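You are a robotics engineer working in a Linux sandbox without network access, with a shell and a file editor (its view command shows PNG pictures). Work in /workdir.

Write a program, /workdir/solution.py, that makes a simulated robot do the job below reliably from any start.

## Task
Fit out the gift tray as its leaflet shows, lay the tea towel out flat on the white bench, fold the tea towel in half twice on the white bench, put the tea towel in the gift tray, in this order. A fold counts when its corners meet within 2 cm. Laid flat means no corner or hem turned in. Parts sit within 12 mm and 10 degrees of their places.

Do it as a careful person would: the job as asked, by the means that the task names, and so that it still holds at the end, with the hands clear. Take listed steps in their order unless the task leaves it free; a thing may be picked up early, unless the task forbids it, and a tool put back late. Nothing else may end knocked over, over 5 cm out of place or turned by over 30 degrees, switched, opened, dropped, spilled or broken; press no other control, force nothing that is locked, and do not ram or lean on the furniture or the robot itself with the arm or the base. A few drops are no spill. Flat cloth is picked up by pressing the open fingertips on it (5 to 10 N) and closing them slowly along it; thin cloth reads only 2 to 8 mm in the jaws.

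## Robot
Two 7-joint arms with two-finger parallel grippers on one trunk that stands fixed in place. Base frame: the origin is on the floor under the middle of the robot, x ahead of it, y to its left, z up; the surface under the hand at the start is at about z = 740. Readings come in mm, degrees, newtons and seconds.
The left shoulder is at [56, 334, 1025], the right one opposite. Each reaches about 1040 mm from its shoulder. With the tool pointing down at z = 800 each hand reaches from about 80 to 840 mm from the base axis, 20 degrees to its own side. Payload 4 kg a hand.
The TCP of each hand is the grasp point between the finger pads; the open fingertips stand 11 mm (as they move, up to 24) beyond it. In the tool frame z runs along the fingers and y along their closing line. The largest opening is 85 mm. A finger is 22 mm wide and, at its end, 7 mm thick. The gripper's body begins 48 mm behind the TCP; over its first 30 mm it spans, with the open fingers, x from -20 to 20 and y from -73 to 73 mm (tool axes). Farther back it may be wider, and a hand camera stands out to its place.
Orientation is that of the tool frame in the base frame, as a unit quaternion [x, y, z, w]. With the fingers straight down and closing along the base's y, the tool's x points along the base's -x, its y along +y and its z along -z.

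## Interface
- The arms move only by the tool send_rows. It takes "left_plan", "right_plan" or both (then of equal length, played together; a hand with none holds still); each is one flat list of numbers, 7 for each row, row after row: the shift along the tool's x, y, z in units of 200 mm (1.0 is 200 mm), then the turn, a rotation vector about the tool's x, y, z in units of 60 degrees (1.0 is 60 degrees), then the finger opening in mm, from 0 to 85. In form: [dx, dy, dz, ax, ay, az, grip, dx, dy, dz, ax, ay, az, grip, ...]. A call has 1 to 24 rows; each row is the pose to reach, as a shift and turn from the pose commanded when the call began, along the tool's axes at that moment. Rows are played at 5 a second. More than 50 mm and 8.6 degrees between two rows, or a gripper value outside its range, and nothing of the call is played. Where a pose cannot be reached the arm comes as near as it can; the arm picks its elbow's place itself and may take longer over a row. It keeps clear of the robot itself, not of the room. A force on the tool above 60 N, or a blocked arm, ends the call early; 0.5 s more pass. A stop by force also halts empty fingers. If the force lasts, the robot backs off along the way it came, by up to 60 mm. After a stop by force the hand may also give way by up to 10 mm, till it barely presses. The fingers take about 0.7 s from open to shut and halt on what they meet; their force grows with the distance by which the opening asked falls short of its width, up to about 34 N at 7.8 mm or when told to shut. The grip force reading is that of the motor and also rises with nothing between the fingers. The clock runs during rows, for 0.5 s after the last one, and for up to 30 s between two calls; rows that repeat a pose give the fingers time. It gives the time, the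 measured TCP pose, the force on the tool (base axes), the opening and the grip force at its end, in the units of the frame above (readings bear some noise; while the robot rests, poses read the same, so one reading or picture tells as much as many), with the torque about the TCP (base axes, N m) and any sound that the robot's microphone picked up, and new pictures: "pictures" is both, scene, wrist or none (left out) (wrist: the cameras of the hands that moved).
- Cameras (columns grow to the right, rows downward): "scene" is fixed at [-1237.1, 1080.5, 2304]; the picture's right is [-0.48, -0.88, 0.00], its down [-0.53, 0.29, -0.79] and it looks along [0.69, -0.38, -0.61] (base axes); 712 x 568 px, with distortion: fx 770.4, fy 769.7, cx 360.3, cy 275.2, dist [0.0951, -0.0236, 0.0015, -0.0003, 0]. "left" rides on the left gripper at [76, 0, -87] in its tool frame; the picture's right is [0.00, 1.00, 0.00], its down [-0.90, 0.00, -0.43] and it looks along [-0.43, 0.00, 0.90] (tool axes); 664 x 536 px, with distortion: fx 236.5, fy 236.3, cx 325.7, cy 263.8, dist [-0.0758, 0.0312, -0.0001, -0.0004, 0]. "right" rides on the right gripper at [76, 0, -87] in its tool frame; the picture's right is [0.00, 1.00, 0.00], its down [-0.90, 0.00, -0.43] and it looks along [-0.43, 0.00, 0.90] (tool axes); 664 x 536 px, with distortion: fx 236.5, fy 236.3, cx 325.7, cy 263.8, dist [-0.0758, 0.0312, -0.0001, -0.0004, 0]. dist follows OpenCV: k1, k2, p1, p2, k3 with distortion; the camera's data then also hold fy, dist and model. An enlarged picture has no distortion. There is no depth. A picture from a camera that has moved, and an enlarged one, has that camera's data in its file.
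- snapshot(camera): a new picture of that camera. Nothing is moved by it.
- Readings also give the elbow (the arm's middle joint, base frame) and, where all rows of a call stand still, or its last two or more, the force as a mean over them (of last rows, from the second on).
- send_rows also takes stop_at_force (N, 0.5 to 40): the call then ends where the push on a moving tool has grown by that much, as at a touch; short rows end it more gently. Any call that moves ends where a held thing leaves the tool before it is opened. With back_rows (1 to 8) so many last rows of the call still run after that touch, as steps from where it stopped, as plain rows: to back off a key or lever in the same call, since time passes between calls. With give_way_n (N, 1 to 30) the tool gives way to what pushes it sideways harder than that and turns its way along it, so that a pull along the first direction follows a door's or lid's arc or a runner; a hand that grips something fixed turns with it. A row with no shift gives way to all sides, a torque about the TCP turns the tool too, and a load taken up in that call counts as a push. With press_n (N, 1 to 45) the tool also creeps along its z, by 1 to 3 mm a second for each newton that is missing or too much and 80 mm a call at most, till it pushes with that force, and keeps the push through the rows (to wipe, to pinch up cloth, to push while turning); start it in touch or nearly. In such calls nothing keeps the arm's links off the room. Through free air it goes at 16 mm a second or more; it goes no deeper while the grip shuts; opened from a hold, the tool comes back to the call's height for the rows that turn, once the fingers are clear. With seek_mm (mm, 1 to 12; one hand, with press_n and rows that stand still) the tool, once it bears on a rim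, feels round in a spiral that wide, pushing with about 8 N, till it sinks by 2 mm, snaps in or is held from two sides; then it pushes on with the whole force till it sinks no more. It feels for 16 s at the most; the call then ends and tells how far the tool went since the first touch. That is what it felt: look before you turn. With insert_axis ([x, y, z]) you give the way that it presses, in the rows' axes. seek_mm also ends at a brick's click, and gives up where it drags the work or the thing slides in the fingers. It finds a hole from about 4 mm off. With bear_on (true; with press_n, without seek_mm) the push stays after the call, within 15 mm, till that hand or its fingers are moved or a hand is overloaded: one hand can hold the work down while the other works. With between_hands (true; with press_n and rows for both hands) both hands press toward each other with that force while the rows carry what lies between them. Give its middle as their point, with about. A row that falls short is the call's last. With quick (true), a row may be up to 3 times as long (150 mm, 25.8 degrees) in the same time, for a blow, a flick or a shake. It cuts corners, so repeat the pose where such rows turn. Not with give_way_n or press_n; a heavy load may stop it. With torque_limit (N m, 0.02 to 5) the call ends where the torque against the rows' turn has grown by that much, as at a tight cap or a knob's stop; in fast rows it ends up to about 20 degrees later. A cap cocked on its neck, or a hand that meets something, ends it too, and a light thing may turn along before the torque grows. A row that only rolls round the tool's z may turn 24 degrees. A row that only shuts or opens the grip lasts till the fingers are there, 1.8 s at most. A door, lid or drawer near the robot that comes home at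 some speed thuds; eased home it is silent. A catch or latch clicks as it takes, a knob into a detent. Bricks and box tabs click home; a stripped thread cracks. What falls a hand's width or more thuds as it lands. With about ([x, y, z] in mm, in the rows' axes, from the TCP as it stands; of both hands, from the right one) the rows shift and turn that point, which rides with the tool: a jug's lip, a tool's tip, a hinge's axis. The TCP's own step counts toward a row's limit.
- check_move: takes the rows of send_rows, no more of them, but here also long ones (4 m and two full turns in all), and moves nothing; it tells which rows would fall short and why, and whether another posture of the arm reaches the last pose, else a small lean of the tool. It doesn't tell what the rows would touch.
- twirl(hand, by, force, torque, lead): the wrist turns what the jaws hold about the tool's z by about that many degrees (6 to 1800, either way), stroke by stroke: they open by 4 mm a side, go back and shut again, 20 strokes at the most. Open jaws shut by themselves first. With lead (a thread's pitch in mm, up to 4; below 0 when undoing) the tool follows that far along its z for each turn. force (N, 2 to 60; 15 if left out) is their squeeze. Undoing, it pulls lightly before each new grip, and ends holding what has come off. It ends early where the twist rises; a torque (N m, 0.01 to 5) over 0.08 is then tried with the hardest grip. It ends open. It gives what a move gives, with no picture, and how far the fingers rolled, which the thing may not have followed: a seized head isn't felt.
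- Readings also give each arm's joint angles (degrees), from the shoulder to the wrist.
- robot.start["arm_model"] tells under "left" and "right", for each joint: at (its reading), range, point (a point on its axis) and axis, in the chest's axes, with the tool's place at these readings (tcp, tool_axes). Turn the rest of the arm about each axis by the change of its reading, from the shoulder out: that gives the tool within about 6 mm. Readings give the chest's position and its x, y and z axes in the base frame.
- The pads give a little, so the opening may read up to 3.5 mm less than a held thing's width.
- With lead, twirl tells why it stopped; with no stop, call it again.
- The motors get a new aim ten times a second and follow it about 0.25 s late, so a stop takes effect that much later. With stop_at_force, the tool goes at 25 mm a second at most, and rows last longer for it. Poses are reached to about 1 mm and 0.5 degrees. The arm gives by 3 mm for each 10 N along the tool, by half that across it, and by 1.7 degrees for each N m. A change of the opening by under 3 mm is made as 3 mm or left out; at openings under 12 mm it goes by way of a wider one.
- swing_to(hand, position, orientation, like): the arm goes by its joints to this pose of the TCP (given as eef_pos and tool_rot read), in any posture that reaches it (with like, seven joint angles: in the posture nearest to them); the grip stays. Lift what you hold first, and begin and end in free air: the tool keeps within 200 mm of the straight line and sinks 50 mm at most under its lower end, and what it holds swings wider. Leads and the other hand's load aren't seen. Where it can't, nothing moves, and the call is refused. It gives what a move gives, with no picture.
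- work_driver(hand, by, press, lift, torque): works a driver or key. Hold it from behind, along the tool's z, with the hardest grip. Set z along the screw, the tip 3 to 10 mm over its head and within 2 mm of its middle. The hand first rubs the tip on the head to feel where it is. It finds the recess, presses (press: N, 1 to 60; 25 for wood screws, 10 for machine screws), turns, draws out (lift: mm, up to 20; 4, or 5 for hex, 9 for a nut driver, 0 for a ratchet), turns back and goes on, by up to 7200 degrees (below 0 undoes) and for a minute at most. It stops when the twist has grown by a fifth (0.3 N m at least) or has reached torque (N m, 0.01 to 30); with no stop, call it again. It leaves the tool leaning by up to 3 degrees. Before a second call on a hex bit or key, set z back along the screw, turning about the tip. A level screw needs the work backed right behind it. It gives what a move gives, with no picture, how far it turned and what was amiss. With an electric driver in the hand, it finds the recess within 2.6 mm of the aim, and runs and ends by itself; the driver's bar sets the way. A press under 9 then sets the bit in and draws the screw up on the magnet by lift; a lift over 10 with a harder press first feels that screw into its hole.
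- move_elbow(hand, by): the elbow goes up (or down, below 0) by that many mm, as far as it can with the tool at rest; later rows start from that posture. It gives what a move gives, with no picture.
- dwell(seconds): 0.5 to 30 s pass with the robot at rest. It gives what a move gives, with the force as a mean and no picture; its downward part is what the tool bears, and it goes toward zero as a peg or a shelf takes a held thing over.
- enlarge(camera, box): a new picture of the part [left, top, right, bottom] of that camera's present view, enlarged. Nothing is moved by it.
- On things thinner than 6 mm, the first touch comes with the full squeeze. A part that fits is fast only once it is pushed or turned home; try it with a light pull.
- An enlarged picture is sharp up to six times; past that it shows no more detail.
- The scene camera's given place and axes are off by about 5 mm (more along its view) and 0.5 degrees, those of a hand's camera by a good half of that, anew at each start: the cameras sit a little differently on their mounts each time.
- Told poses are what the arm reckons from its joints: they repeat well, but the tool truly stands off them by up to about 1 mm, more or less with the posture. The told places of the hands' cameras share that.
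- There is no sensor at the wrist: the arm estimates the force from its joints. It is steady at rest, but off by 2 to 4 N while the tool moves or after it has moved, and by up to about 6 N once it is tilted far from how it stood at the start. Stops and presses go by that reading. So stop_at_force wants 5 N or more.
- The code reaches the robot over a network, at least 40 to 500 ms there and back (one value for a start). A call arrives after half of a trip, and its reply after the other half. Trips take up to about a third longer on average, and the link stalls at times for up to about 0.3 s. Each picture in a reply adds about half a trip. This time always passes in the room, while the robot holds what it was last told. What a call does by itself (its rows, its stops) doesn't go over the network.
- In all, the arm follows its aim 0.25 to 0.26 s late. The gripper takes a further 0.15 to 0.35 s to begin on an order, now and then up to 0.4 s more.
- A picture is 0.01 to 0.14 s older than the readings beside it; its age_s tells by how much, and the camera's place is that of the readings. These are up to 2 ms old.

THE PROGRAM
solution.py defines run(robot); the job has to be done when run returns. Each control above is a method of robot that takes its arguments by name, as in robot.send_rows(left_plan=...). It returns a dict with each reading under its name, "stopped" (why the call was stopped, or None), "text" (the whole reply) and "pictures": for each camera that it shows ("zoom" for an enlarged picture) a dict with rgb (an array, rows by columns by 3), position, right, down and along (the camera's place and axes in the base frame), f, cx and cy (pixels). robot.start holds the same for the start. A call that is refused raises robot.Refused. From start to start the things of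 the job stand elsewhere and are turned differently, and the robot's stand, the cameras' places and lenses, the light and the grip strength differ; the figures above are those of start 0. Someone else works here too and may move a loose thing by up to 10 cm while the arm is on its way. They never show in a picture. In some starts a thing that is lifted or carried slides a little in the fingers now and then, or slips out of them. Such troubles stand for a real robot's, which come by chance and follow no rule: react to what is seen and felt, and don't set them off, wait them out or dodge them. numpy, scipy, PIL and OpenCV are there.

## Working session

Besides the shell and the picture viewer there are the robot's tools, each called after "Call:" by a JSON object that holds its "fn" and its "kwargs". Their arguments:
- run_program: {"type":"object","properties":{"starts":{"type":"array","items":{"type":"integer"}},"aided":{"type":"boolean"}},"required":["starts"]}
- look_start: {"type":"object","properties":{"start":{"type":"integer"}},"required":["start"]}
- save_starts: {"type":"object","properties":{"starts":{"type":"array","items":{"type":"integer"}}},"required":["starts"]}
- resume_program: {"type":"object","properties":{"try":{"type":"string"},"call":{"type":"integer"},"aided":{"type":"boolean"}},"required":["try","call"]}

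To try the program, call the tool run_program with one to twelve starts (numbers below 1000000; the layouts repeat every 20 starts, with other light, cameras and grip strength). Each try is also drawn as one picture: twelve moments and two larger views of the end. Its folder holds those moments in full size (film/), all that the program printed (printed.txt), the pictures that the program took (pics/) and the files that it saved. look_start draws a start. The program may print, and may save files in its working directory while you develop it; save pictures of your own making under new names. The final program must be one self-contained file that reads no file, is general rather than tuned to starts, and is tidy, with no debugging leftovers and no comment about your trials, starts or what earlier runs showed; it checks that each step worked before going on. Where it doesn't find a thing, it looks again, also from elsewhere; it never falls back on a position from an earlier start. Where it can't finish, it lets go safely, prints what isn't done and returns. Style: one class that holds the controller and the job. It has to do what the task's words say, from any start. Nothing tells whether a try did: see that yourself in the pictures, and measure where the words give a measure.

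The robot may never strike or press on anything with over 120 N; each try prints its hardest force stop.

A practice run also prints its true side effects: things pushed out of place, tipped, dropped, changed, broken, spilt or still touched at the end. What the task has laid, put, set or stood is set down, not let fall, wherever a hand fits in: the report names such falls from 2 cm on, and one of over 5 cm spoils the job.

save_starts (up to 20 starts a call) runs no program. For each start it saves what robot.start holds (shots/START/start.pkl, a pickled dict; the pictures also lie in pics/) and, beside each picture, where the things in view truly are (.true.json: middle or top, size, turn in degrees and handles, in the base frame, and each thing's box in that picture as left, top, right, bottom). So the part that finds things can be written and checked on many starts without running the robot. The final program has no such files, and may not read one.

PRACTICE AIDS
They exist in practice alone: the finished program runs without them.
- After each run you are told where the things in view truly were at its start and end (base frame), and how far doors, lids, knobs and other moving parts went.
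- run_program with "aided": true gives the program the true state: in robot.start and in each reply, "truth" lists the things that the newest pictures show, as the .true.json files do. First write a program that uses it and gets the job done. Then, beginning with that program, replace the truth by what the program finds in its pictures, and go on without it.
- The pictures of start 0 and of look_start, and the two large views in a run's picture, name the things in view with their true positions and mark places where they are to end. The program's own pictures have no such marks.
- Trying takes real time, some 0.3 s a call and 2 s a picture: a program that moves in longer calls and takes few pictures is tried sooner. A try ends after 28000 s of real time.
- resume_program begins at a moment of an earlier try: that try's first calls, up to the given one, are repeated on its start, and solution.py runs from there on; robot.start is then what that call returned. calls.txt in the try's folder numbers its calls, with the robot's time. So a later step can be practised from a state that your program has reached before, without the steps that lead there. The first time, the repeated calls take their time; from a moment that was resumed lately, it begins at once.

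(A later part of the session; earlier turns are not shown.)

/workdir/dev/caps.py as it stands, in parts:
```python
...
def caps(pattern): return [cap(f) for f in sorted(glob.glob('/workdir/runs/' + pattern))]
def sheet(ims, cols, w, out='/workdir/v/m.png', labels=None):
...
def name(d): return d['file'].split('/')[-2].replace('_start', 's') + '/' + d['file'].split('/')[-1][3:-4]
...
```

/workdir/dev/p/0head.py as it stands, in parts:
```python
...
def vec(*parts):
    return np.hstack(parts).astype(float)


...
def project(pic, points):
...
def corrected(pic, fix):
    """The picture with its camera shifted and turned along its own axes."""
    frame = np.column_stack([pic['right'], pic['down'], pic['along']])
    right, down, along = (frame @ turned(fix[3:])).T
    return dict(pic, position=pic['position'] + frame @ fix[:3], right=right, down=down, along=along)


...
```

```bash
cd /workdir; for k in 6 8 14; do echo "=== $k"; sed -n '/^END/,$p' runs/048_start$k/log.txt | grep -v -e 'short' -e '^      \[' | cut -c1-170 | head -70; done
```

```text
=== 6
END t 194.6 -90.0 ('div', '[0,71,10]', 0) ('pink', '[75,105,10]', 0) ('blue', '[-18,106,10]', 0) ('yellow', '[-92,105,10]', 0)
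bench 181.4947544988578 7.947240997997056 484.0 shut 0
#97 t203 look [193,209] a-7 [] | 0.24 [[277,332,1],[182,225,1],[397,184,17],[334,353,1]] [143,181,60,219,191,198]
#99   pinch l [334,318] y123 w5.9 f8
#106 t231 hang True l[17,15,-31,42,14,83,48] [-184,-424,-336,-14] x1 [[29,47,-184],[54,-69,-424],[50,6,-333],[40,-6,-13]]
#112   grab r[-12,48,-13,123,-108,67,174] w2.0 len 432
#120 t264 hang True r[38,13,5,43,-2,83,56] [-365,-13,-293,-487] z [[-28,-10,-365],[20,0,-14],[46,22,-294],[-39,83,-487]]
#126   grab l[-54,110,-84,129,-45,-20,154] w1.6 len 493
      diagonal 507.80356682441914 [-0.4  1.1  1.2  1.7  1.5  1.6  2.5]
       [[319,373,120],[297,12,287],[296,223,56],[302,551,324]] [398,423,271,312,164,540]
#140 t300 look [247,469] a0 ['348/80', '125/303'] | 0.58 [[216,381,5],[34,23,1],[269,226,1],[-24,537,8]] [401,428,287,310,163,517]
      top stripe 348 slope 56
#142   pinch l [180,360] y147 w4.3 f5
   #147 stopped: in row 2 (right hand): the held thing left the tool
#148 !! the tea towel was lost on the way
#155 t334 look [145,237] a10 [] | 0.17 [[184,285,31],[181,281,1],[205,411,1],[217,251,16]] [30,161,49,132,131,49]
#157   pinch l [185,258] y208 w4.3 f6
#164 t364 hang True l[8,18,-52,42,26,85,43] [3,-381,-443,-59] x2 [[15,-16,3],[23,34,-381],[10,-49,-444],[-25,-51,-62]]
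#170   grab r[13,51,18,124,-115,90,168] w2.0 len 445
#178 t392 hang True r[57,14,39,44,-17,84,62] [-476,-275,5,-350] z [[31,60,-478],[25,42,-273],[-6,-25,4],[-93,-18,-350]]
#184   grab l[-45,99,-80,118,-24,-9,126] w2.0 len 480
      diagonal 519.9027657694365 [0.7 0.8 0.7 0.8 0.9 1.  0.7 1.  1.  1.7]
       [[301,560,341],[306,202,102],[301,-8,327],[292,381,159]] [430,424,255,308,569,188]
#201 t431 look [205,489] a0 ['283/145'] | 0.45 [[21,550,2],[221,216,6],[25,14,30],[150,394,2]] [389,401,202,282,536,191]
      top stripe 283 slope 128
#203   pinch l [187,233] y219 w4.0 f6
#207 t449 look [135,493] a0 [] | 0.32 [[21,550,2],[69,222,5],[24,14,30],[151,394,2]] [331,401,203,214,536,190]
#209   pinch l [115,371] y150 w3.2 f5
#219   LAY +1 A gap press span 368 shake x2 [0 1] [[-45,150,-266],[-3,-69,-58]] -> [[-55,159,-266],[-6,-77,-64]]
       press [True, True]
#228 t496 look [290,408] a1 ['171/257', '110/318'] | 0.48 [[41,428,1],[248,176,1],[294,71,18],[348,486,1]] [326,418,312,115,437,325]
#230   pinch l [320,99] y118 w7.9 f16
#237 t520 hang True l[5,20,-61,42,32,87,41] [-493,-237,-3,-387] x1 [[40,0,-490],[-70,-8,-234],[-3,-30,-1],[17,-48,-386]]
#243   grab r[24,60,23,118,-126,95,166] w2.3 len 490
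#251 t547 hang True r[67,16,57,44,-26,86,66] [7,-346,-444,-214] x2 [[-9,-26,8],[13,55,-346],[27,86,-446],[41,53,-211]]
#257   grab l[-48,90,-78,119,-1,-5,97] w2.0 len 453
      diagonal 517.4730411135305 [0.7 1.2 0.4 1.  1.6 1.6 1.4 0.7 1.6 2.1 2.1 1.3 2.6]
       [[300,-19,330],[300,335,100],[304,547,323],[303,196,136]] [422,397,290,307,567,143]
#278 t591 look [209,477] a0 ['380/48'] | 0.5 [[25,15,35],[219,366,1],[-17,549,-2],[183,224,1]] [402,382,264,299,537,146]
      top stripe 380 slope 57
#280   pinch l [195,353] y147 w3.6 f6
#289   LAY +1 A gap air span 372 shake z [2 3] [[-33,237,-254],[38,-174,-230]] -> [[-31,238,-254],[33,-175,-231]]
#297 t636 look [297,409] a1 ['420/8', '292/136'] | 0.82 [[324,77,1],[337,459,1],[35,492,15],[107,74,1]] [382,424,217,304,505,448]
#297 !! out of reach
#302 t643 look [297,409] a1 ['419/9', '292/136'] | 0.82 [[324,77,1],[337,459,1],[35,492,15],[107,74,1]] [382,424,217,304,505,448]
#302 !! out of reach
#307 t650 look [297,410] a1 ['421/7', '292/136'] | 0.82 [[324,77,1],[337,459,1],[35,492,15],[107,74,1]] [382,424,217,304,505,448]
#307 !! out of reach
#312 t656 look [298,409] a1 ['421/7', '292/136'] | 0.82 [[324,77,1],[337,459,1],[35,492,15],[107,74,1]] [382,424,217,304,505,448]
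#312 !! out of reach
=== 8
END t 185.8 -90.0 ('div', '[0,70,10]', 0) ('pink', '[76,105,10]', 0) ('blue', '[-17,104,10]', 0) ('yellow', '[-89,105,10]', 0)
bench 233.01112830619564 6.913707343035327 470.0 shut 0
#100 t193 look [227,269] a-5 [] | 0.29 [[230,348,1],[137,247,1],[353,207,10],[304,384,1]] [137,183,82,219,187,216]
#102   pinch l [151,304] y180 w1.2 f1
#103 !! the tea towel was lost on the way
#108 t213 look [207,232] a1 ['151/277'] | 0.31 [[228,349,1],[133,259,1],[353,207,10],[304,385,1]] [130,184,84,226,189,212]
#110   pinch l [323,349] y233 w2.8 f5
#118 t247 hang True l[18,14,-28,43,12,83,49] [-264,-465,-369,-25] z [[0,9,-263],[-48,41,-465],[89,2,-366],[27,-21,-23]]
#125   grab r[40,58,31,133,-136,104,166] w1.6 len 463
#133 t276 hang True r[71,18,70,45,-33,88,70] [-386,-4,-197,-460] x2 [[12,8,-386],[0,-14,-4],[-6,2,-199],[24,42,-460]]
#139   grab l[-44,106,-89,121,-47,-20,151] w2.0 len 460
      diagonal 516.9394069486254 [0.4 0.4 0.5 0.  0.6 1.1 0.6 1.1 0.8 0.3 1.  1.7]
       [[317,375,128],[299,-11,310],[312,167,144],[300,544,310]] [428,412,248,244,208,556]
#159 t318 look [183,498] a0 ['365/63', '128/300'] | 0.52 [[200,402,3],[23,20,16],[191,182,4],[11,534,1]] [421,395,230,233,220,514]
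      top stripe 365 slope 117
#161   pinch l [158,201] y213 w2.8 f6
#165 t336 look [172,462] a0 ['237/191', '222/206'] | 0.45 [[190,406,3],[23,19,16],[88,164,1],[-4,525,-21]] [421,373,229,159,262,508]
#167   pinch l [159,378] y156 w2.8 f10
#176   LAY +1 A flat press span 381 shake x1 [3 2] [[-29,198,-265],[-4,-222,-216]] -> [[-32,197,-265],[-5,-224,-216]]
       press [True, True]
#185 t381 look [286,430] a3 ['353/75'] | 0.85 [[335,487,1],[327,59,1],[102,35,1],[33,426,1]] [428,397,308,226,508,470]
#187   pinch l [82,454] y273 w2.8 f10 r [106,66] y273 w3.2 f12
#197   LAY -1 B flat press span 406 shake x1 [0 1] [[3,231,-237],[0,-188,-282]] -> [[-13,231,-237],[-10,-186,-282]]
       press [True, True]
#206 t430 look [276,431] a7 ['430/1'] | 0.8 [[261,488,2],[326,60,1],[41,25,1],[16,433,1]] [432,408,251,287,512,485]
#208   pinch l [230,461] y280 w2.8 f7 r [304,101] y189 w2.4 f38
#216   LAY +1 A gap press span 371 shake x2 [3 2] [[-7,207,-249],[-46,-201,-279]] -> [[-4,208,-251],[-39,-199,-281]]
       press [True, True]
#225 t477 look [305,434] a-7 ['424/4', '360/68'] | 0.97 [[348,433,1],[305,52,3],[22,46,7],[72,469,1]] [383,425,278,283,506,477]
#227   pinch l [105,448] y261 w3.2 f5 r [61,64] y262 w2.8 f10
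#236   LAY -1 B flat air span 399 shake x2 [0 1] [[-3,214,-266],[-22,-187,-255]] -> [[1,216,-266],[-19,-190,-257]]
#244 t521 look [268,438] a2 ['421/12'] | 0.82 [[307,467,3],[295,62,1],[42,34,1],[25,450,1]] [405,416,282,254,507,472]
#246   pinch l [276,448] y274 w2.8 f16 r [284,65] y271 w2.4 f12
#255   LAY +1 B gap air span 394 shake x1 [3 2] [[-9,201,-270],[-4,-228,-267]] -> [[-13,200,-270],[1,-229,-267]]
#263 t567 look [277,435] a0 ['427/2', '140/288'] | 0.9 [[310,455,2],[284,35,3],[26,19,5],[24,452,2]] [420,433,286,258,520,491]
#265   pinch l [40,408] y177 w2.0 f37 r [45,67] y181 w2.4 f12
#272   LAY -1 A flat air span 336 shake z [0 1] [[57,228,-251],[0,-179,-276]] -> [[44,237,-250],[-7,-178,-276]]
#280 t611 look [266,429] a2 ['342/86'] | 0.8 [[250,480,1],[268,73,1],[16,45,1],[26,438,1]] [407,393,227,253,493,437]
#282   pinch l [242,459] y271 w3.2 f6 r [271,93] y181 w2.8 f18
#291   LAY +1 A gap air span 379 shake x2 [3 2] [[9,193,-233],[-42,-228,-228]] -> [[10,195,-233],[-34,-229,-229]]
#299 t656 look [291,429] a-1 ['426/4', '201/227'] | 0.89 [[302,442,1],[327,46,1],[54,35,3],[83,463,1]] [396,428,220,273,476,483]
#301   pinch l [115,442] y263 w2.8 f9 r [92,54] y268 w2.4 f38
#310   LAY -1 B flat air span 401 shake z [0 1] [[-6,212,-266],[-12,-195,-254]] -> [[-4,212,-266],[-12,-195,-254]]
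#318 t701 look [276,437] a-0 ['421/13'] | 0.87 [[307,464,1],[300,55,1],[65,29,1],[65,459,8]] [409,430,242,236,497,467]
#320   pinch l [277,443] y273 w2.8 f7 r [283,61] y271 w3.2 f10
#329   LAY +1 B flat press span 393 shake x1 [3 2] [[10,202,-263],[-6,-225,-258]] -> [[6,202,-264],[-6,-225,-257]]
       press [True, True]
#338 t749 look [283,440] a2 ['427/13'] | 0.91 [[340,466,1],[328,49,1],[74,20,1],[59,453,4]] [417,433,281,255,519,485]
#340   pinch l [89,430] y271 w2.4 f15 r [100,42] y271 w2.8 f16
#348   LAY -1 B flat press span 395 shake x1 [0 1] [[0,223,-238],[-6,-200,-224]] -> [[0,224,-239],[-6,-200,-224]]
       press [True, True]
#357 t795 look [242,439] a-0 [] | 0.75 [[229,474,1],[243,55,1],[17,35,1],[47,462,7]] [419,428,182,226,487,451]
#359   pinch l [242,433] y179 w5.6 f24 r [240,83] y179 w3.2 f9
#367   LAY +1 A flat air span 354 shake x1 [3 2] [[-5,219,-221],[-12,-207,-256]] -> [[-22,222,-220],[-29,-208,-258]]
#375 t839 look [279,431] a-2 ['204/224'] | 0.84 [[309,417,1],[332,59,1],[69,40,1],[116,466,3]] [358,428,199,263,446,460]
#377   pinch l [109,452] y268 w3.6 f8 r [96,62] y268 w2.4 f38
#386   LAY -1 B flat air span 401 shake x1 [0 1] [[-2,205,-252],[-17,-212,-230]] -> [[-12,205,-251],[-17,-214,-230]]
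#394 t884 look [248,435] a-1 [] | 0.78 [[254,454,1],[239,29,6],[57,32,1],[63,461,1]] [425,429,191,182,465,466]
#396   pinch l [266,415] y178 w4.4 f38 r [259,63] y178 w2.8 f7
#403   LAY +1 A gap air span 348 shake x1 [3 2] [[-4,214,-224],[-32,-214,-233]] -> [[-14,217,-225],[-40,-213,-232]]
#411 t928 look [253,432] a0 [] | 0.82 [[313,428,1],[295,43,6],[89,32,1],[99,464,1]] [385,432,217,206,454,464]
#413   pinch l [116,441] y270 w2.8 f7 r [118,53] y270 w2.8 f5
#422   LAY -1 B flat press span 401 shake x1 [0 1] [[0,209,-250],[-19,-205,-218]] -> [[-23,208,-249],[-24,-207,-218]]
       press [True, True]
#431 t974 look [250,439] a0 [] | 0.76 [[251,459,1],[236,35,11],[85,38,1],[29,469,1]] [424,434,222,151,452,480]
#433   pinch l [240,439] y270 w3.2 f11 r [242,49] y270 w4.0 f37
#442   LAY +1 B flat press span 402 shake x2 [3 2] [[3,230,-220],[3,-204,-232]] -> [[5,230,-220],[-2,-206,-235]]
       press [True, True]
#451 t1018 look [246,438] a-2 [] | 0.78 [[318,457,2],[295,35,15],[92,40,1],[108,477,8]] [422,437,211,203,474,479]
#453   pinch l [132,453] y268 w2.8 f8 r [120,62] y267 w3.6 f13
=== 14
END t 215.0 -90.0 ('div', '[-1,71,10]', 0) ('pink', '[76,105,10]', 0) ('blue', '[-16,105,10]', 0) ('yellow', '[-92,106,10]', 0)
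bench 182.32101639473302 5.449156746699913 494.0 shut 0
#107 t223 look [229,220] a0 [] | 0.3 [[255,336,1],[182,216,1],[412,222,12],[325,374,1]] [140,175,79,230,194,213]
#109   pinch l [309,335] y122 w4.4 f5
#116 t253 hang True l[17,15,-31,43,14,83,49] [-222,-417,-307,-24] x1 [[-1,7,-219],[-24,-72,-421],[38,15,-307],[28,10,-23]]
   #118 stopped: in row 3 (right hand): the arm was blocked (upper arm on something outside)
#123   grab r[-5,46,-3,126,-109,75,174] w2.0 len 427
#131 t286 hang True r[42,12,11,44,-4,82,57] [-365,11,-231,-459] x2 [[24,7,-365],[-8,-22,11],[30,29,-232],[-65,57,-459]]
#137   grab l[-48,110,-89,135,-34,-31,140] w1.6 len 462
      diagonal 510.3022271844761 [ 1.8  2.   2.8 -0.4  0.8  0.5  0.6  1.5  2.   2.3  2.9]
       [[326,340,97],[300,-8,332],[295,180,122],[300,536,328]] [421,411,304,282,164,545]
#155 t328 look [226,456] a0 ['338/90'] | 0.56 [[246,369,2],[26,20,37],[208,202,4],[-16,532,-14]] [414,399,309,259,171,516]
      top stripe 338 slope 53
#157   pinch l [210,348] y145 w3.6 f5
#166   LAY +1 A flat press span 377 shake x1 [3 2] [[0,207,-265],[39,-192,-228]] -> [[-3,207,-265],[-1,-219,-233]]
       press [True, True]
#175 t376 look [288,433] a4 ['421/17'] | 0.89 [[337,498,1],[355,78,2],[109,46,1],[76,475,1]] [420,430,262,248,506,485]
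#177   pinch l [88,464] y273 w3.2 f7 r [117,77] y273 w7.2 f11
#186   LAY -1 B flat air span 397 shake z [0 1] [[10,226,-239],[-15,-203,-262]] -> [[11,226,-238],[-14,-203,-262]]
#194 t423 look [278,450] a1 ['432/2'] | 0.85 [[300,492,1],[334,58,1],[66,33,1],[86,468,1]] [435,435,215,269,515,479]
#196   pinch l [286,450] y184 w3.2 f6 r [312,99] y183 w3.2 f6
#203   LAY +1 A gap press span 349 shake z [3 2] [[2,208,-257],[-13,-219,-264]] -> [[-1,210,-257],[-8,-220,-267]]
       press [True, True]
#212 t470 look [309,432] a-0 ['429/2', '429/1'] | 1.0 [[340,482,3],[340,49,1],[29,41,1],[28,476,2]] [433,435,312,311,539,528]
#214   pinch l [44,436] y177 w6.8 f7 r [50,87] y181 w7.2 f11
#221   LAY -1 A flat air span 339 shake x2 [0 1] [[21,229,-253],[-5,-196,-285]] -> [[29,228,-252],[-7,-196,-286]]
#229 t514 look [309,445] a-1 ['430/1', '396/32'] | 0.93 [[297,497,3],[326,65,1],[15,54,1],[30,461,2]] [432,407,269,311,525,494]
#231   pinch l [283,458] y184 w3.2 f5 r [306,107] y181 w3.2 f6
#238   LAY +1 A gap air span 349 shake z [3 2] [[-11,206,-259],[-4,-210,-266]] -> [[-18,205,-260],[-9,-211,-265]]
#246 t559 look [309,427] a-1 ['427/2', '412/16'] | 0.99 [[340,468,4],[335,47,1],[26,44,1],[29,473,2]] [421,429,311,309,527,524]
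#248   pinch l [66,452] y262 w2.8 f3 r [59,63] y272 w2.8 f6
#257   LAY -1 B flat press span 402 shake z [0 1] [[13,211,-272],[-9,-217,-270]] -> [[11,211,-272],[-11,-215,-270]]
       press [True, True]
#266 t610 look [307,430] a0 ['429/0', '408/20'] | 0.99 [[329,481,4],[335,44,1],[26,44,1],[24,472,1]] [437,428,305,309,531,529]
#268   pinch l [313,439] y183 w3.6 f4 r [318,88] y176 w3.2 f7
#276   LAY +1 A gap press span 354 shake z [3 2] [[-5,211,-264],[-5,-217,-266]] -> [[-6,210,-266],[-10,-218,-266]]
       press [True, True]
#285 t657 look [309,432] a0 ['430/1', '429/3'] | 0.99 [[341,482,3],[341,49,1],[29,47,1],[28,477,2]] [433,430,313,312,535,530]
#287   pinch l [45,442] y180 w4.0 f5 r [46,89] y180 w2.8 f8
#295   LAY -1 A flat air span 357 shake z [0 1] [[29,209,-263],[25,-217,-260]] -> [[32,209,-264],[21,-217,-260]]
#303 t706 look [295,428] a-0 ['426/2', '390/38'] | 0.92 [[314,473,3],[311,45,1],[1,62,1],[20,464,1]] [428,402,294,310,516,510]
#305   pinch l [297,437] y176 w3.2 f3 r [293,83] y180 w0.0 f18
#305 !! hem missed
#312 t735 look [235,215] a25 ['166/262', '102/326'] | 0.3 [[182,277,20],[256,257,1],[57,95,1],[215,274,1]] [78,238,38,256,221,44]
#314   pinch l [59,136] y208 w8.8 f21
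#321 t762 hang True l[11,16,-43,43,20,84,46] [-457,-242,-13,-356] x1 [[50,5,-462],[-19,25,-248],[5,23,-13],[-17,-26,-370]]
#327   grab r[14,53,2,121,-125,78,174] w2.0 len 460
#335 t790 hang True r[47,13,20,44,-8,83,59] [-5,-373,-491,-203] z [[2,-15,-6],[18,52,-381],[-31,-47,-476],[20,-21,-207]]
#341   grab l[-29,112,-89,126,-19,-36,127] w2.0 len 475
      diagonal 514.7714093253655 [1.1 2.7 1.2 1.6 1.  1.4 1.9 0.4 2.1 2.2]
       [[301,-4,309],[322,355,87],[302,552,323],[299,192,131]] [423,408,265,308,557,170]
#358 t832 look [222,499] a0 ['320/108', '133/295'] | 0.58 [[25,18,13],[235,372,29],[1,563,6],[200,211,9]] [411,404,260,302,545,165]
      top stripe 320 slope 125
#360   pinch l [167,228] y217 w3.6 f6
#364 t851 look [228,495] a0 ['342/86', '111/317'] | 0.54 [[25,18,13],[239,367,30],[6,556,5],[84,223,13]] [409,342,213,301,538,212]
#366   pinch l [224,349] y171 w3.2 f4
#374   LAY +1 A gap air span 376 shake x1 [2 3] [[-67,188,-298],[-25,-219,-221]] -> [[-75,190,-296],[-33,-221,-232]]
#382 t895 look [306,427] a1 ['429/0', '403/25'] | 0.95 [[335,63,1],[331,474,2],[32,491,4],[56,56,1]] [411,435,279,299,524,500]
#384   pinch l [67,470] y270 w3.6 f6 r [92,80] y276 w2.4 f4
#392   LAY -1 B flat press span 397 shake z [1 0] [[0,195,-257],[16,-226,-258]] -> [[0,196,-257],[14,-226,-258]]
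       press [True, True]
#401 t946 look [306,459] a-1 ['429/12', '426/3'] | 0.98 [[331,38,1],[318,460,1],[20,475,3],[18,47,1]] [422,428,313,298,536,510]
#403   pinch l [294,447] y285 w8.8 f20 r [296,59] y270 w3.2 f5
#411   LAY +1 B flat air span 390 shake x1 [2 3] [[-25,242,-242],[8,-185,-267]] -> [[-32,242,-241],[-11,-186,-267]]
#419 t993 look [297,435] a-1 ['433/1', '423/9'] | 0.94 [[334,52,1],[313,475,1],[41,498,9],[30,65,1]] [423,433,304,273,533,498]
#419 !! out of reach
#424 t1000 look [297,436] a-1 ['433/1', '423/9'] | 0.94 [[334,52,1],[313,475,1],[41,498,9],[30,65,1]] [423,433,304,273,533,498]
#424 !! out of reach
#429 t1007 look [297,436] a-1 ['433/1', '423/9'] | 0.94 [[334,52,1],[313,475,1],[41,498,9],[30,65,1]] [423,433,304,273,533,498]
#429 !! out of reach
```

```bash
cd /workdir; for k in 1 13 18; do echo "=== $k"; sed -n '/^END/,$p' runs/048_start$k/log.txt | grep -v -e 'short' -e '^      \[' -e 'stopped: in row .* arm was' | cut -c1-170 | head -48; done
```

```text
=== 1
END t 257.7 -90.0 ('div', '[-1,71,10]', 0) ('pink', '[77,104,10]', 0) ('blue', '[45,553,10]', 90) ('yellow', '[-53,748,12]', 0)
bench 182.89126278923527 4.838778374515812 486.0 shut 0
#121 t268 look [207,198] a-10 [] | 0.26 [[248,311,1],[173,188,1],[394,196,24],[309,342,1]] [144,170,68,222,187,205]
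#123   pinch l [216,191] y244 w4.8 f8
#131 t305 hang True l[51,12,26,46,-10,82,59] [-235,-4,-227,-329] z [[7,-3,-236],[29,31,-3],[1,36,-227],[-30,-47,-329]]
#137   grab r[-16,31,-22,130,-110,61,166] w1.6 len 331
#145 t336 hang True r[27,12,-12,44,4,82,52] [-225,-485,-412,-16] x2 [[-8,-23,-227],[-53,58,-486],[11,22,-413],[-3,-4,-16]]
#151   grab l[-49,102,-75,133,-5,-21,112] w2.1 len 489
      diagonal 513.5685286357095 [0.6 1.7 2.2 2.9 1.7 1.5 1.6 0.9]
       [[318,197,125],[300,557,336],[309,385,83],[290,11,298]] [417,431,255,306,192,547]
#167 t385 look [222,528] a0 ['396/32', '131/297'] | 0.56 [[214,209,2],[34,550,22],[231,381,38],[36,26,4]] [386,406,255,260,176,524]
      top stripe 396 slope 119
#169   pinch l [177,226] y218 w2.8 f8
#173 t404 look [222,525] a0 ['310/118', '238/190'] | 0.52 [[99,225,2],[35,543,15],[229,380,40],[35,26,4]] [324,405,209,254,205,517]
   #174 stopped: in row 10 (left hand): the force on the tool passed its limit at 60 N (the readings are from after the
#174   pinch l [215,367] y192 w46.5 f0
#174 !! tip missed
#181 t428 look [286,162] a-37 ['100/328'] | 0.24 [[191,157,2],[60,368,24],[273,190,1],[165,172,23]] [249,111,36,278,88,222]
#183   pinch l [43,333] y144 w3.2 f5
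#190 t459 hang True l[5,18,-55,43,27,85,43] [-344,-10,-216,-453] x1 [[0,15,-344],[5,5,-9],[-67,-53,-216],[-96,10,-453]]
#197   grab r[33,55,24,138,-131,102,175] w1.6 len 455
#205 t499 hang True r[67,14,54,46,-22,84,65] [-193,-456,-387,-5] x1 [[-23,-17,-193],[-26,66,-461],[-8,21,-387],[1,-19,-5]]
#211   grab l[-50,98,-81,129,-21,-16,123] w2.3 len 463
      diagonal 494.93532275033067 [0.2 1.4 2.3 0.8 1.9 0.8 0.8 1.3 3.1]
       [[300,167,139],[301,532,313],[309,360,80],[301,-3,313]] [404,432,243,289,202,536]
#228 t545 look [229,508] a0 ['358/70', '142/286'] | 0.54 [[171,170,1],[17,535,11],[245,379,7],[25,15,17]] [396,425,213,276,221,520]
      top stripe 358 slope 119
#230   pinch l [216,356] y155 w0.0 f30
#233   pinch l [210,350] y155 w1.2 f36
#234 !! the tea towel was lost on the way
#242 t588 look [153,238] a8 [] | 0.18 [[109,148,16],[84,338,1],[227,116,11],[152,179,22]] [192,98,53,264,122,174]
#244   pinch l [91,301] y161 w3.9 f11
#251 t619 hang True l[7,16,-50,44,24,83,44] [-344,-21,-221,-428] x2 [[-16,-33,-347],[13,-2,-20],[-16,-42,-221],[-9,-81,-432]]
#258   grab r[15,51,30,129,-110,101,170] w2.1 len 440
#266 t652 hang True r[68,15,55,45,-23,85,65] [-238,-454,-353,16] x1 [[-8,2,-244],[-43,72,-468],[36,36,-369],[-12,-22,16]]
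#272   grab l[-50,105,-83,132,-27,-22,132] w2.3 len 471
      diagonal 509.57942290060373 [-0.3  1.2  1.5  2.1  2.4  1.2  1.4  0.4  2.   2.9]
       [[302,208,113],[303,542,327],[293,351,110],[300,0,339]] [396,419,307,289,143,543]
#289 t697 look [204,510] a0 ['248/180', '133/295'] | 0.51 [[223,220,1],[53,526,7],[214,366,1],[26,22,42]] [350,394,282,227,146,505]
      top stripe 248 slope 132
#291   pinch l [187,233] y220 w3.2 f5
#295 t716 look [196,510] a0 ['175/253', '127/301'] | 0.44 [[91,242,22],[55,524,7],[214,366,1],[26,21,42]] [284,395,231,224,175,505]
#297   pinch l [177,348] y141 w2.8 f6
#306   LAY +1 A gap air span 361 shake x2 [1 0] [[-53,162,-253],[11,42,-12]] -> [[-50,161,-257],[26,-68,-32]]
#314 t766 look [205,449] a1 ['297/131'] | 0.33 [[327,196,1],[140,481,15],[340,458,1],[314,72,17]] [341,387,125,201,262,444]
#316   pinch l [317,110] y200 w4.4 f37
#323 t796 hang True l[8,17,-50,43,24,84,43] [-239,-446,-356,-10] x1 [[-22,28,-237],[36,37,-448],[-51,-32,-355],[1,13,-9]]
#331   grab r[175,-53,162,115,-116,61,174] w2.1 len 448
=== 13
END t 262.8 -90.0 ('div', '[-1,70,10]', 0) ('pink', '[77,105,10]', 0) ('blue', '[-17,104,10]', 0) ('yellow', '[-92,104,10]', 0)
bench 231.83685431798972 6.080922090281092 650.0 shut 4
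#135 t271 look [244,220] a0 [] | 0.3 [[228,351,1],[148,238,1],[384,229,1],[310,402,2]] [138,188,96,236,198,230]
#137   pinch l [291,366] y117 w3.1 f7
#144 t296 hang True l[32,13,-3,43,0,83,54] [-171,-417,-386,-33] x1 [[-50,34,-175],[0,-74,-418],[-28,-17,-388],[6,17,-32]]
#150   grab r[-3,46,-1,128,-111,77,175] w2.0 len 421
#158 t324 hang True r[40,13,9,43,-4,83,56] [-340,21,-260,-462] x1 [[23,-63,-339],[-16,-28,21],[5,52,-260],[-20,68,-463]]
#164   grab l[-50,99,-81,128,-23,-15,125] w1.2 len 466
   #176 stopped: in row 2 (left hand): the held thing left the tool
      diagonal 513.7869561824507 [-0.3  0.6  0.2  0.2 -0.1 -0.7 -0.7  0.4  0.7  1.2 -0.2]
       [[362,57,1],[298,-11,345],[400,9,65],[288,282,1]] [356,301,236,298,88,452]
#178 !! the tea towel was lost on the way
#185 t379 look [225,194] a-8 [] | 0.23 [[126,122,2],[128,188,1],[159,120,5],[353,253,1]] [66,235,262,74,33,234]
#187   pinch l [317,236] y86 w6.2 f30
#194 t404 hang True l[4,21,-64,42,35,86,40] [-240,-432,-342,-12] x2 [[3,-4,-240],[8,43,-434],[-43,-21,-342],[14,8,-12]]
#200   grab r[21,49,9,122,-127,80,168] w1.6 len 431
#208 t430 hang True r[53,13,30,45,-12,83,60] [-358,-22,-296,-484] x1 [[18,36,-356],[13,-1,-20],[26,18,-298],[-45,42,-485]]
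#214   grab l[-44,98,-73,133,7,-24,96] w2.0 len 485
      diagonal 516.7885227023706 [-0.9 -0.9 -0.8 -0.3  0.9  0.7 -0.1  0.8  0.4]
       [[302,328,97],[295,11,285],[338,234,93],[303,558,310]] [368,391,313,297,100,547]
#230 t465 look [241,484] a0 ['385/43'] | 0.57 [[220,339,5],[36,24,1],[260,239,7],[32,532,7]] [364,371,269,310,107,508]
      top stripe 385 slope 128
#232   pinch l [224,251] y225 w2.7 f12
#236 t485 look [202,486] a0 ['172/256', '134/294'] | 0.46 [[220,340,7],[35,24,1],[13,190,33],[30,531,7]] [366,342,269,170,256,507]
#238   pinch l [180,326] y138 w2.7 f6
#247   LAY +1 A gap air span 344 shake z [3 2] [[-54,200,-274],[-35,-59,-60]] -> [[-40,200,-275],[-34,-59,-62]]
#255 t531 look [302,400] a6 ['194/234', '179/249'] | 0.52 [[347,465,1],[350,94,4],[232,190,12],[35,475,1]] [371,346,312,152,298,494]
#257   pinch l [60,441] y185 w2.7 f12
#264 t564 hang True l[15,16,-36,42,17,84,47] [-253,-472,-385,-16] z [[-38,-44,-254],[45,-70,-473],[10,44,-385],[17,10,-17]]
#270   grab r[14,57,24,117,-115,95,164] w1.6 len 478
#278 t593 hang True r[65,16,54,44,-24,85,66] [-353,8,-254,-465] z [[31,27,-354],[-7,-26,8],[-9,-8,-254],[-31,83,-466]]
#284   grab l[-53,107,-86,129,-47,-20,152] w1.6 len 472
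      diagonal 456.3436995975863 [-0.9 -0.   1.8]
       [[303,318,63],[299,17,329],[314,184,68],[300,518,305]] [401,409,313,310,134,501]
#294 t623 look [247,454] a0 ['392/36'] | 0.54 [[266,314,3],[26,13,34],[267,167,3],[19,506,14]] [386,420,313,287,147,493]
      top stripe 392 slope 126
#296   pinch l [232,188] y211 w2.7 f7
#300 t641 look [231,457] a-5 ['222/206', '123/305'] | 0.44 [[267,313,3],[26,13,34],[96,193,28],[54,501,32]] [386,310,285,193,210,488]
#302   pinch l [229,300] y138 w2.7 f7
#313   LAY +1 A flat air span 363 shake x1 [3 2] [[-29,189,-265],[-36,-143,-101]] -> [[-22,190,-266],[-31,-147,-105]]
#321 t689 look [289,403] a4 ['167/261', '116/312'] | 0.62 [[334,467,1],[310,64,1],[225,100,1],[34,453,1]] [403,401,300,92,382,476]
#323   pinch l [59,419] y187 w3.1 f10
#330 t722 hang False l[23,13,-18,44,7,82,51] [-270,-473,-368,-12] z [[-12,-50,-270],[79,-53,-472],[-4,84,-368],[14,13,-12]]
#338   grab r[158,-60,153,111,-102,55,175] w1.6 len 481
#346 t752 hang True r[175,-25,95,44,47,90,37] [-353,8,-254,-464] x2 [[39,-37,-353],[-7,-24,8],[-19,19,-254],[-8,103,-463]]
#352   grab l[-54,102,-84,122,-66,-12,169] w1.2 len 474
      diagonal 504.99638837223006 [-1.4 -1.1 -1.2 -0.5 -0.6 -1.2 -0.3  0.1 -1.1 -1.6 -1.6 -0.8 -0.7 -0.8 -0.7 -0.3 -0.2  0.2  0.3  0.4  0.4  1.8]
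       [[282,-93,248],[284,-106,620],[299,-86,351],[264,189,167]] [372,333,294,270,104,541]
=== 18
END t 193.1 -91.0 ('div', '[1,70,10]', 0) ('pink', '[78,105,10]', 0) ('blue', '[-14,104,10]', 0) ('yellow', '[-86,107,10]', 0)
bench 183.91360367033172 8.378673775611375 474.0 shut 0
#104 t200 look [233,211] a-9 [] | 0.27 [[186,335,1],[92,221,1],[310,186,1],[252,359,1]] [147,182,70,220,193,211]
#106   pinch l [230,328] y106 w3.6 f22
#113 t226 hang True l[18,15,-29,43,13,83,48] [-178,-297,-255,-17] z [[59,-23,-176],[0,37,-297],[-33,-88,-257],[38,12,-16]]
#119   grab r[-9,32,-31,120,-120,48,162] w1.6 len 295
#127 t250 hang True r[26,13,-13,43,5,83,52] [-364,-17,-279,-489] x1 [[40,-14,-360],[4,-2,-17],[-60,35,-284],[-17,62,-489]]
#133   grab l[-47,106,-83,120,-44,-14,151] w2.0 len 492
      diagonal 516.4359347255406 [-0.1  0.4  0.8  1.   0.6  0.3  1.   1.5]
       [[280,377,147],[300,7,292],[305,214,55],[299,560,310]] [397,429,245,314,188,553]
#148 t284 look [255,482] a0 ['411/17'] | 0.63 [[156,386,1],[31,24,2],[274,216,1],[-2,552,1]] [382,435,229,309,206,529]
      top stripe 411 slope 128
#150   pinch l [237,234] y218 w2.8 f7
#154 t301 look [142,491] a0 ['148/280', '148/280'] | 0.46 [[157,386,1],[31,24,2],[3,184,29],[21,548,1]] [383,365,211,164,255,524]
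#156   pinch l [124,365] y146 w8.0 f15
#166   LAY +1 A gap press span 364 shake x2 [3 1] [[-31,258,-193],[5,-188,-21]] -> [[-27,251,-196],[3,-188,-22]]
       press [True, True]
#175 t342 look [192,450] a28 ['210/218', '176/252'] | 0.44 [[335,469,1],[328,80,7],[278,252,10],[119,504,11]] [389,297,219,179,224,472]
#177   pinch l [310,115] y231 w3.2 f4
#185 t372 hang True l[18,15,-29,42,13,83,49] [-380,-22,-252,-479] x2 [[-33,-24,-380],[-4,11,-21],[-46,54,-252],[17,-62,-479]]
#191   grab r[17,58,26,122,-117,98,168] w2.0 len 481
#199 t398 hang True r[67,16,57,44,-25,86,66] [-260,-483,-358,-4] x1 [[10,-5,-267],[-19,65,-485],[45,7,-364],[0,-19,-4]]
#205   grab l[-48,110,-86,125,-44,-21,152] w2.0 len 486
      diagonal 519.6339889063761 [0.4 0.7 1.3 0.4 0.9 1.4 1.5 1.3 1.8]
       [[301,209,81],[301,559,322],[275,360,144],[300,-3,315]] [424,402,316,268,165,563]
#221 t434 look [210,457] a0 ['263/165'] | 0.51 [[227,225,1],[64,518,4],[145,378,1],[26,14,19]] [335,383,291,161,173,505]
      top stripe 263 slope 131
#223   pinch l [192,240] y221 w2.8 f6
#227 t451 look [133,460] a0 ['145/283'] | 0.4 [[95,260,27],[60,517,3],[146,378,1],[26,14,19]] [260,383,255,163,131,504]
#229   pinch l [111,357] y149 w6.4 f14
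#241   LAY +1 A gap air span 370 shake z [1 0] [[-67,206,-222],[26,61,-165]] -> [[-69,205,-223],[26,61,-165]]
#249 t493 look [239,399] a0 ['175/253'] | 0.39 [[181,317,2],[95,471,1],[344,463,4],[317,54,23]] [176,410,296,249,218,472]
#251   pinch l [331,91] y139 w10.4 f18
#258 t520 hang True l[10,17,-45,42,21,84,45] [-262,-466,-364,-16] z [[0,-3,-255],[-4,77,-475],[36,21,-372],[-3,-19,-10]]
#266   grab r[152,-101,98,122,-4,-31,105] w2.8 len 477
#276 t566 hang True r[175,-25,93,44,48,91,36] [-363,2,-239,-482] z [[-61,19,-363],[-3,-13,1],[-59,7,-238],[-4,75,-482]]
#282   grab l[-50,103,-82,122,-43,-13,147] w2.0 len 486
      diagonal 519.9420622966857 [0.7 1.5 1.9 1.8 2.5 2.1 2.  2.2 1.7 1.5 2.5 2.4 0.7 1.2 1.5 1.2 1.3 1.4 1.6 1.5 1.7 2.2 2.  2.2 2.2 2.9 3.5]
       [[300,-59,215],[320,-127,602],[296,-120,345],[311,250,197]] [393,399,310,258,143,554]
#312 !! the tea towel was lost on the way
#320 t617 look [113,315] a8 [] | 0.27 [[337,34,1],[330,-124,5],[326,-41,47],[297,326,1]] [159,371,294,93,89,452]
#322   pinch l [266,299] y110 w2.4 f22
#329 t640 hang False l[10,17,-45,42,21,84,45] [-241,-450,-348,-18] x2 [[-1,2,-243],[-46,-61,-452],[-5,0,-350],[20,-10,-20]]
#337   grab r[116,-54,99,134,-55,1,126] w0.0 len 429
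#337 !! missed
#346 t681 look [202,190] a4 ['113/315'] | 0.21 [[165,236,1],[305,131,3],[146,253,29],[158,302,31]] [175,50,72,202,37,227]
#348   pinch l [173,271] y186 w4.8 f21
#355 t705 hang True l[10,17,-46,43,23,84,45] [-58,-277,-346,-9] x2 [[29,-11,-57],[58,-73,-279],[-6,-15,-347],[13,2,-9]]
```

```bash
cd /workdir/dev; python3 lk.py 048_start14 '[:20]' 5; cp ../v/m.png ../v/a.png; python3 lk.py 048_start8 '[:25]' 5; cp ../v/m.png ../v/b.png
```

```text
(no output)
```

View /workdir/v/a.png

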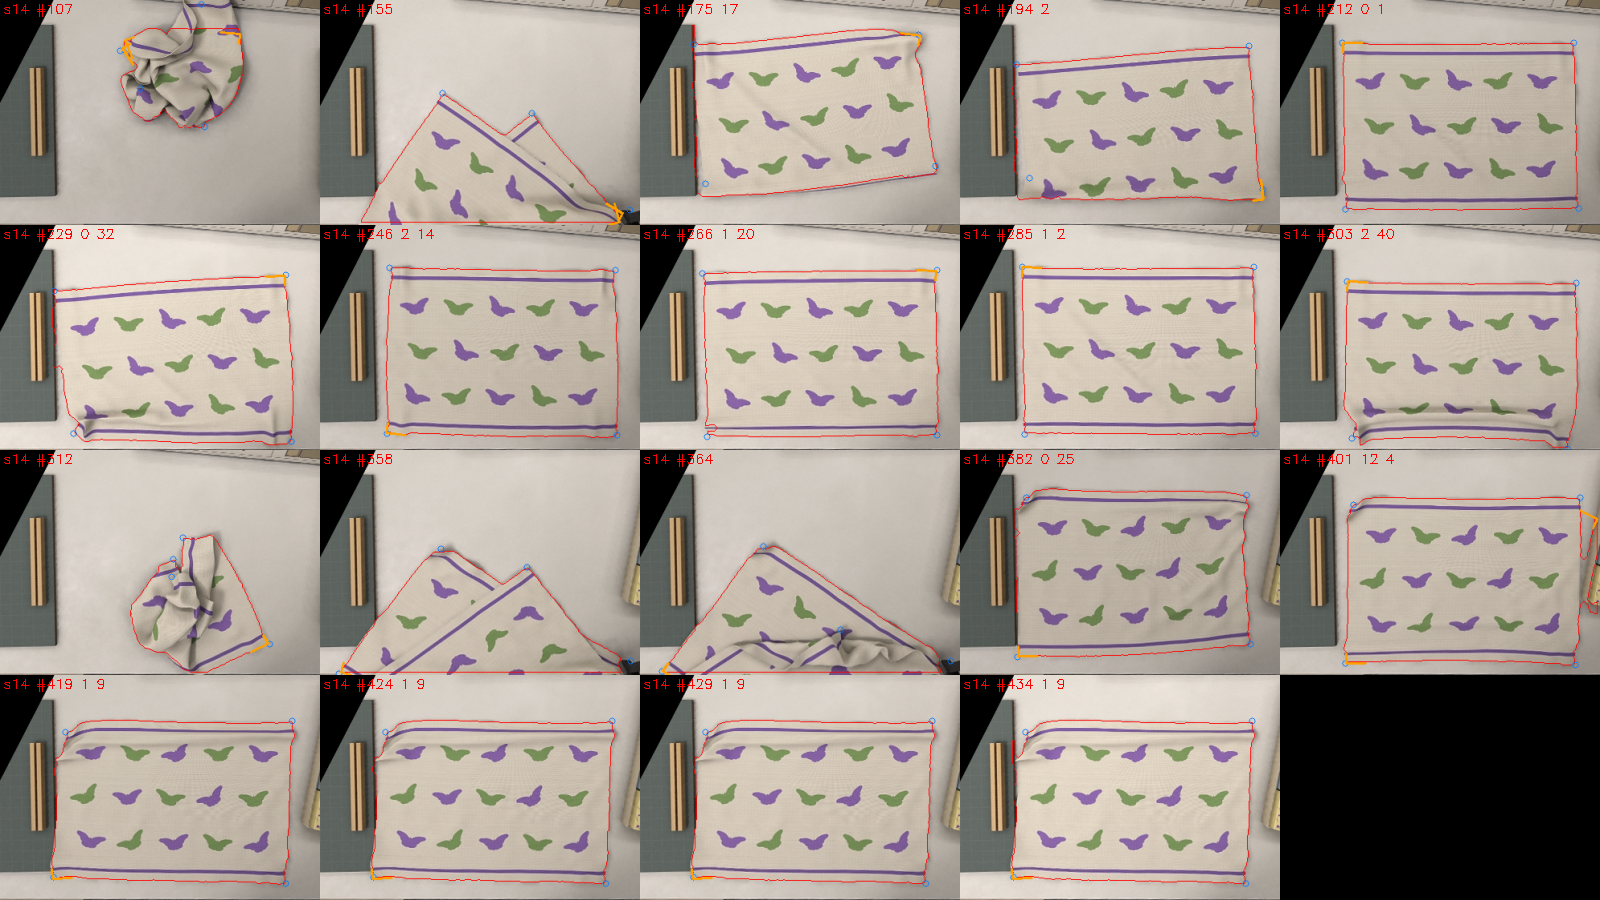

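View /workdir/v/b.png

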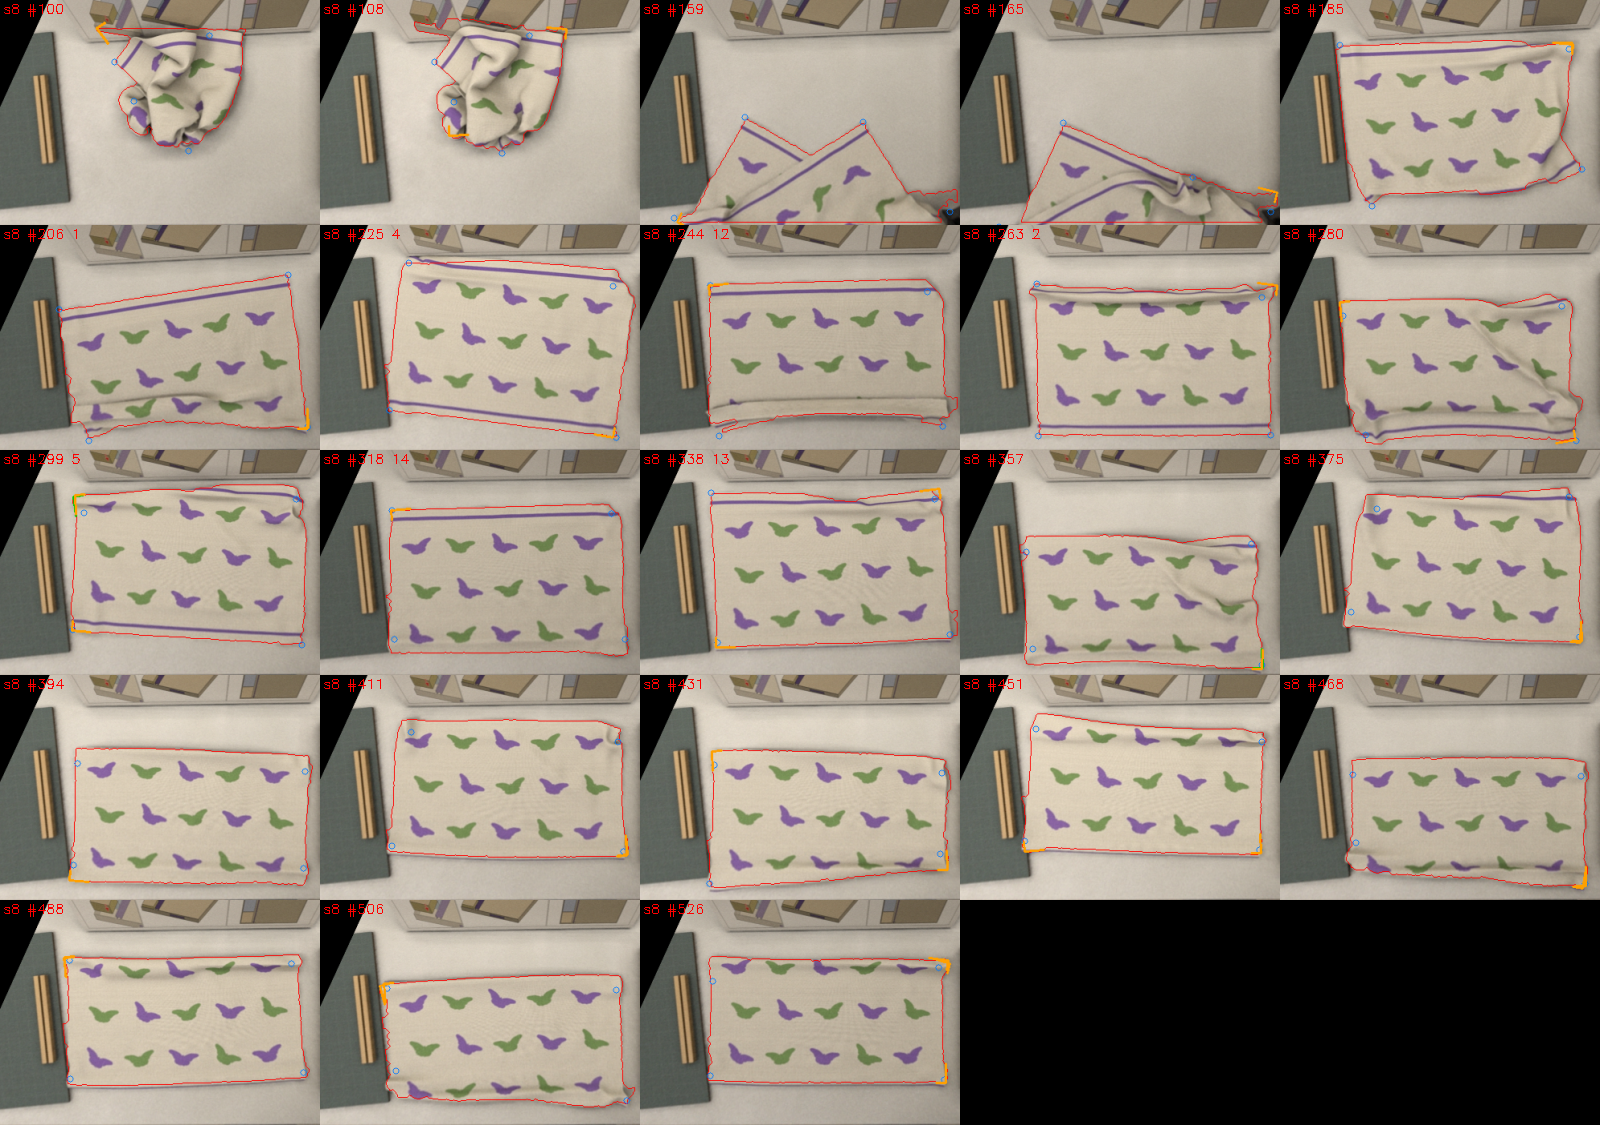

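```bash
cd /workdir/dev; cat > t30.py <<'E'
import sys
from caps import *
D=sum([caps(p) for p in sys.argv[1].split(',')],[])
if len(sys.argv)>2: D=eval('D'+sys.argv[2])
cols=int(sys.argv[3]) if len(sys.argv)>3 else 5
ims=[]
for d in D:
    q=d['pic']; h=d['args']['camera']
    if h!='scene': q=corrected(q,d['job']['fix'][h])
    im=q['rgb'].copy()
    for c in d['truth']['tea towel']['own_corners']:
        u,v=project(q,vec(c)); cv2.circle(im,(int(u),int(v)),6,(255,0,0),1)
    ims.append(im)
sheet(ims,cols,1800//cols,labels=[name(d)[3:]+' #%d'%d['call'] for d in D])
E
python3 t30.py '048_start17/cap*hang*,048_start17/cap*near*,048_start17/cap*_in*,048_start17/cap*diag*,048_start17/cap*hem*' '[:]' 4
```

```text
Traceback (most recent call last):
  File "/workdir/dev/t30.py", line 12, in <module>
    u,v=project(q,vec(c)); cv2.circle(im,(int(u),int(v)),6,(255,0,0),1)
                           ~~~~~~~~~~^^^^^^^^^^^^^^^^^^^^^^^^^^^^^^^^^^
cv2.error: OpenCV(4.12.0) :-1: error: (-5:Bad argument) in function 'circle'
> Overload resolution failed:
>  - Can't parse 'center'. Sequence item with index 1 has a wrong type
>  - Can't parse 'center'. Sequence item with index 1 has a wrong type
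```

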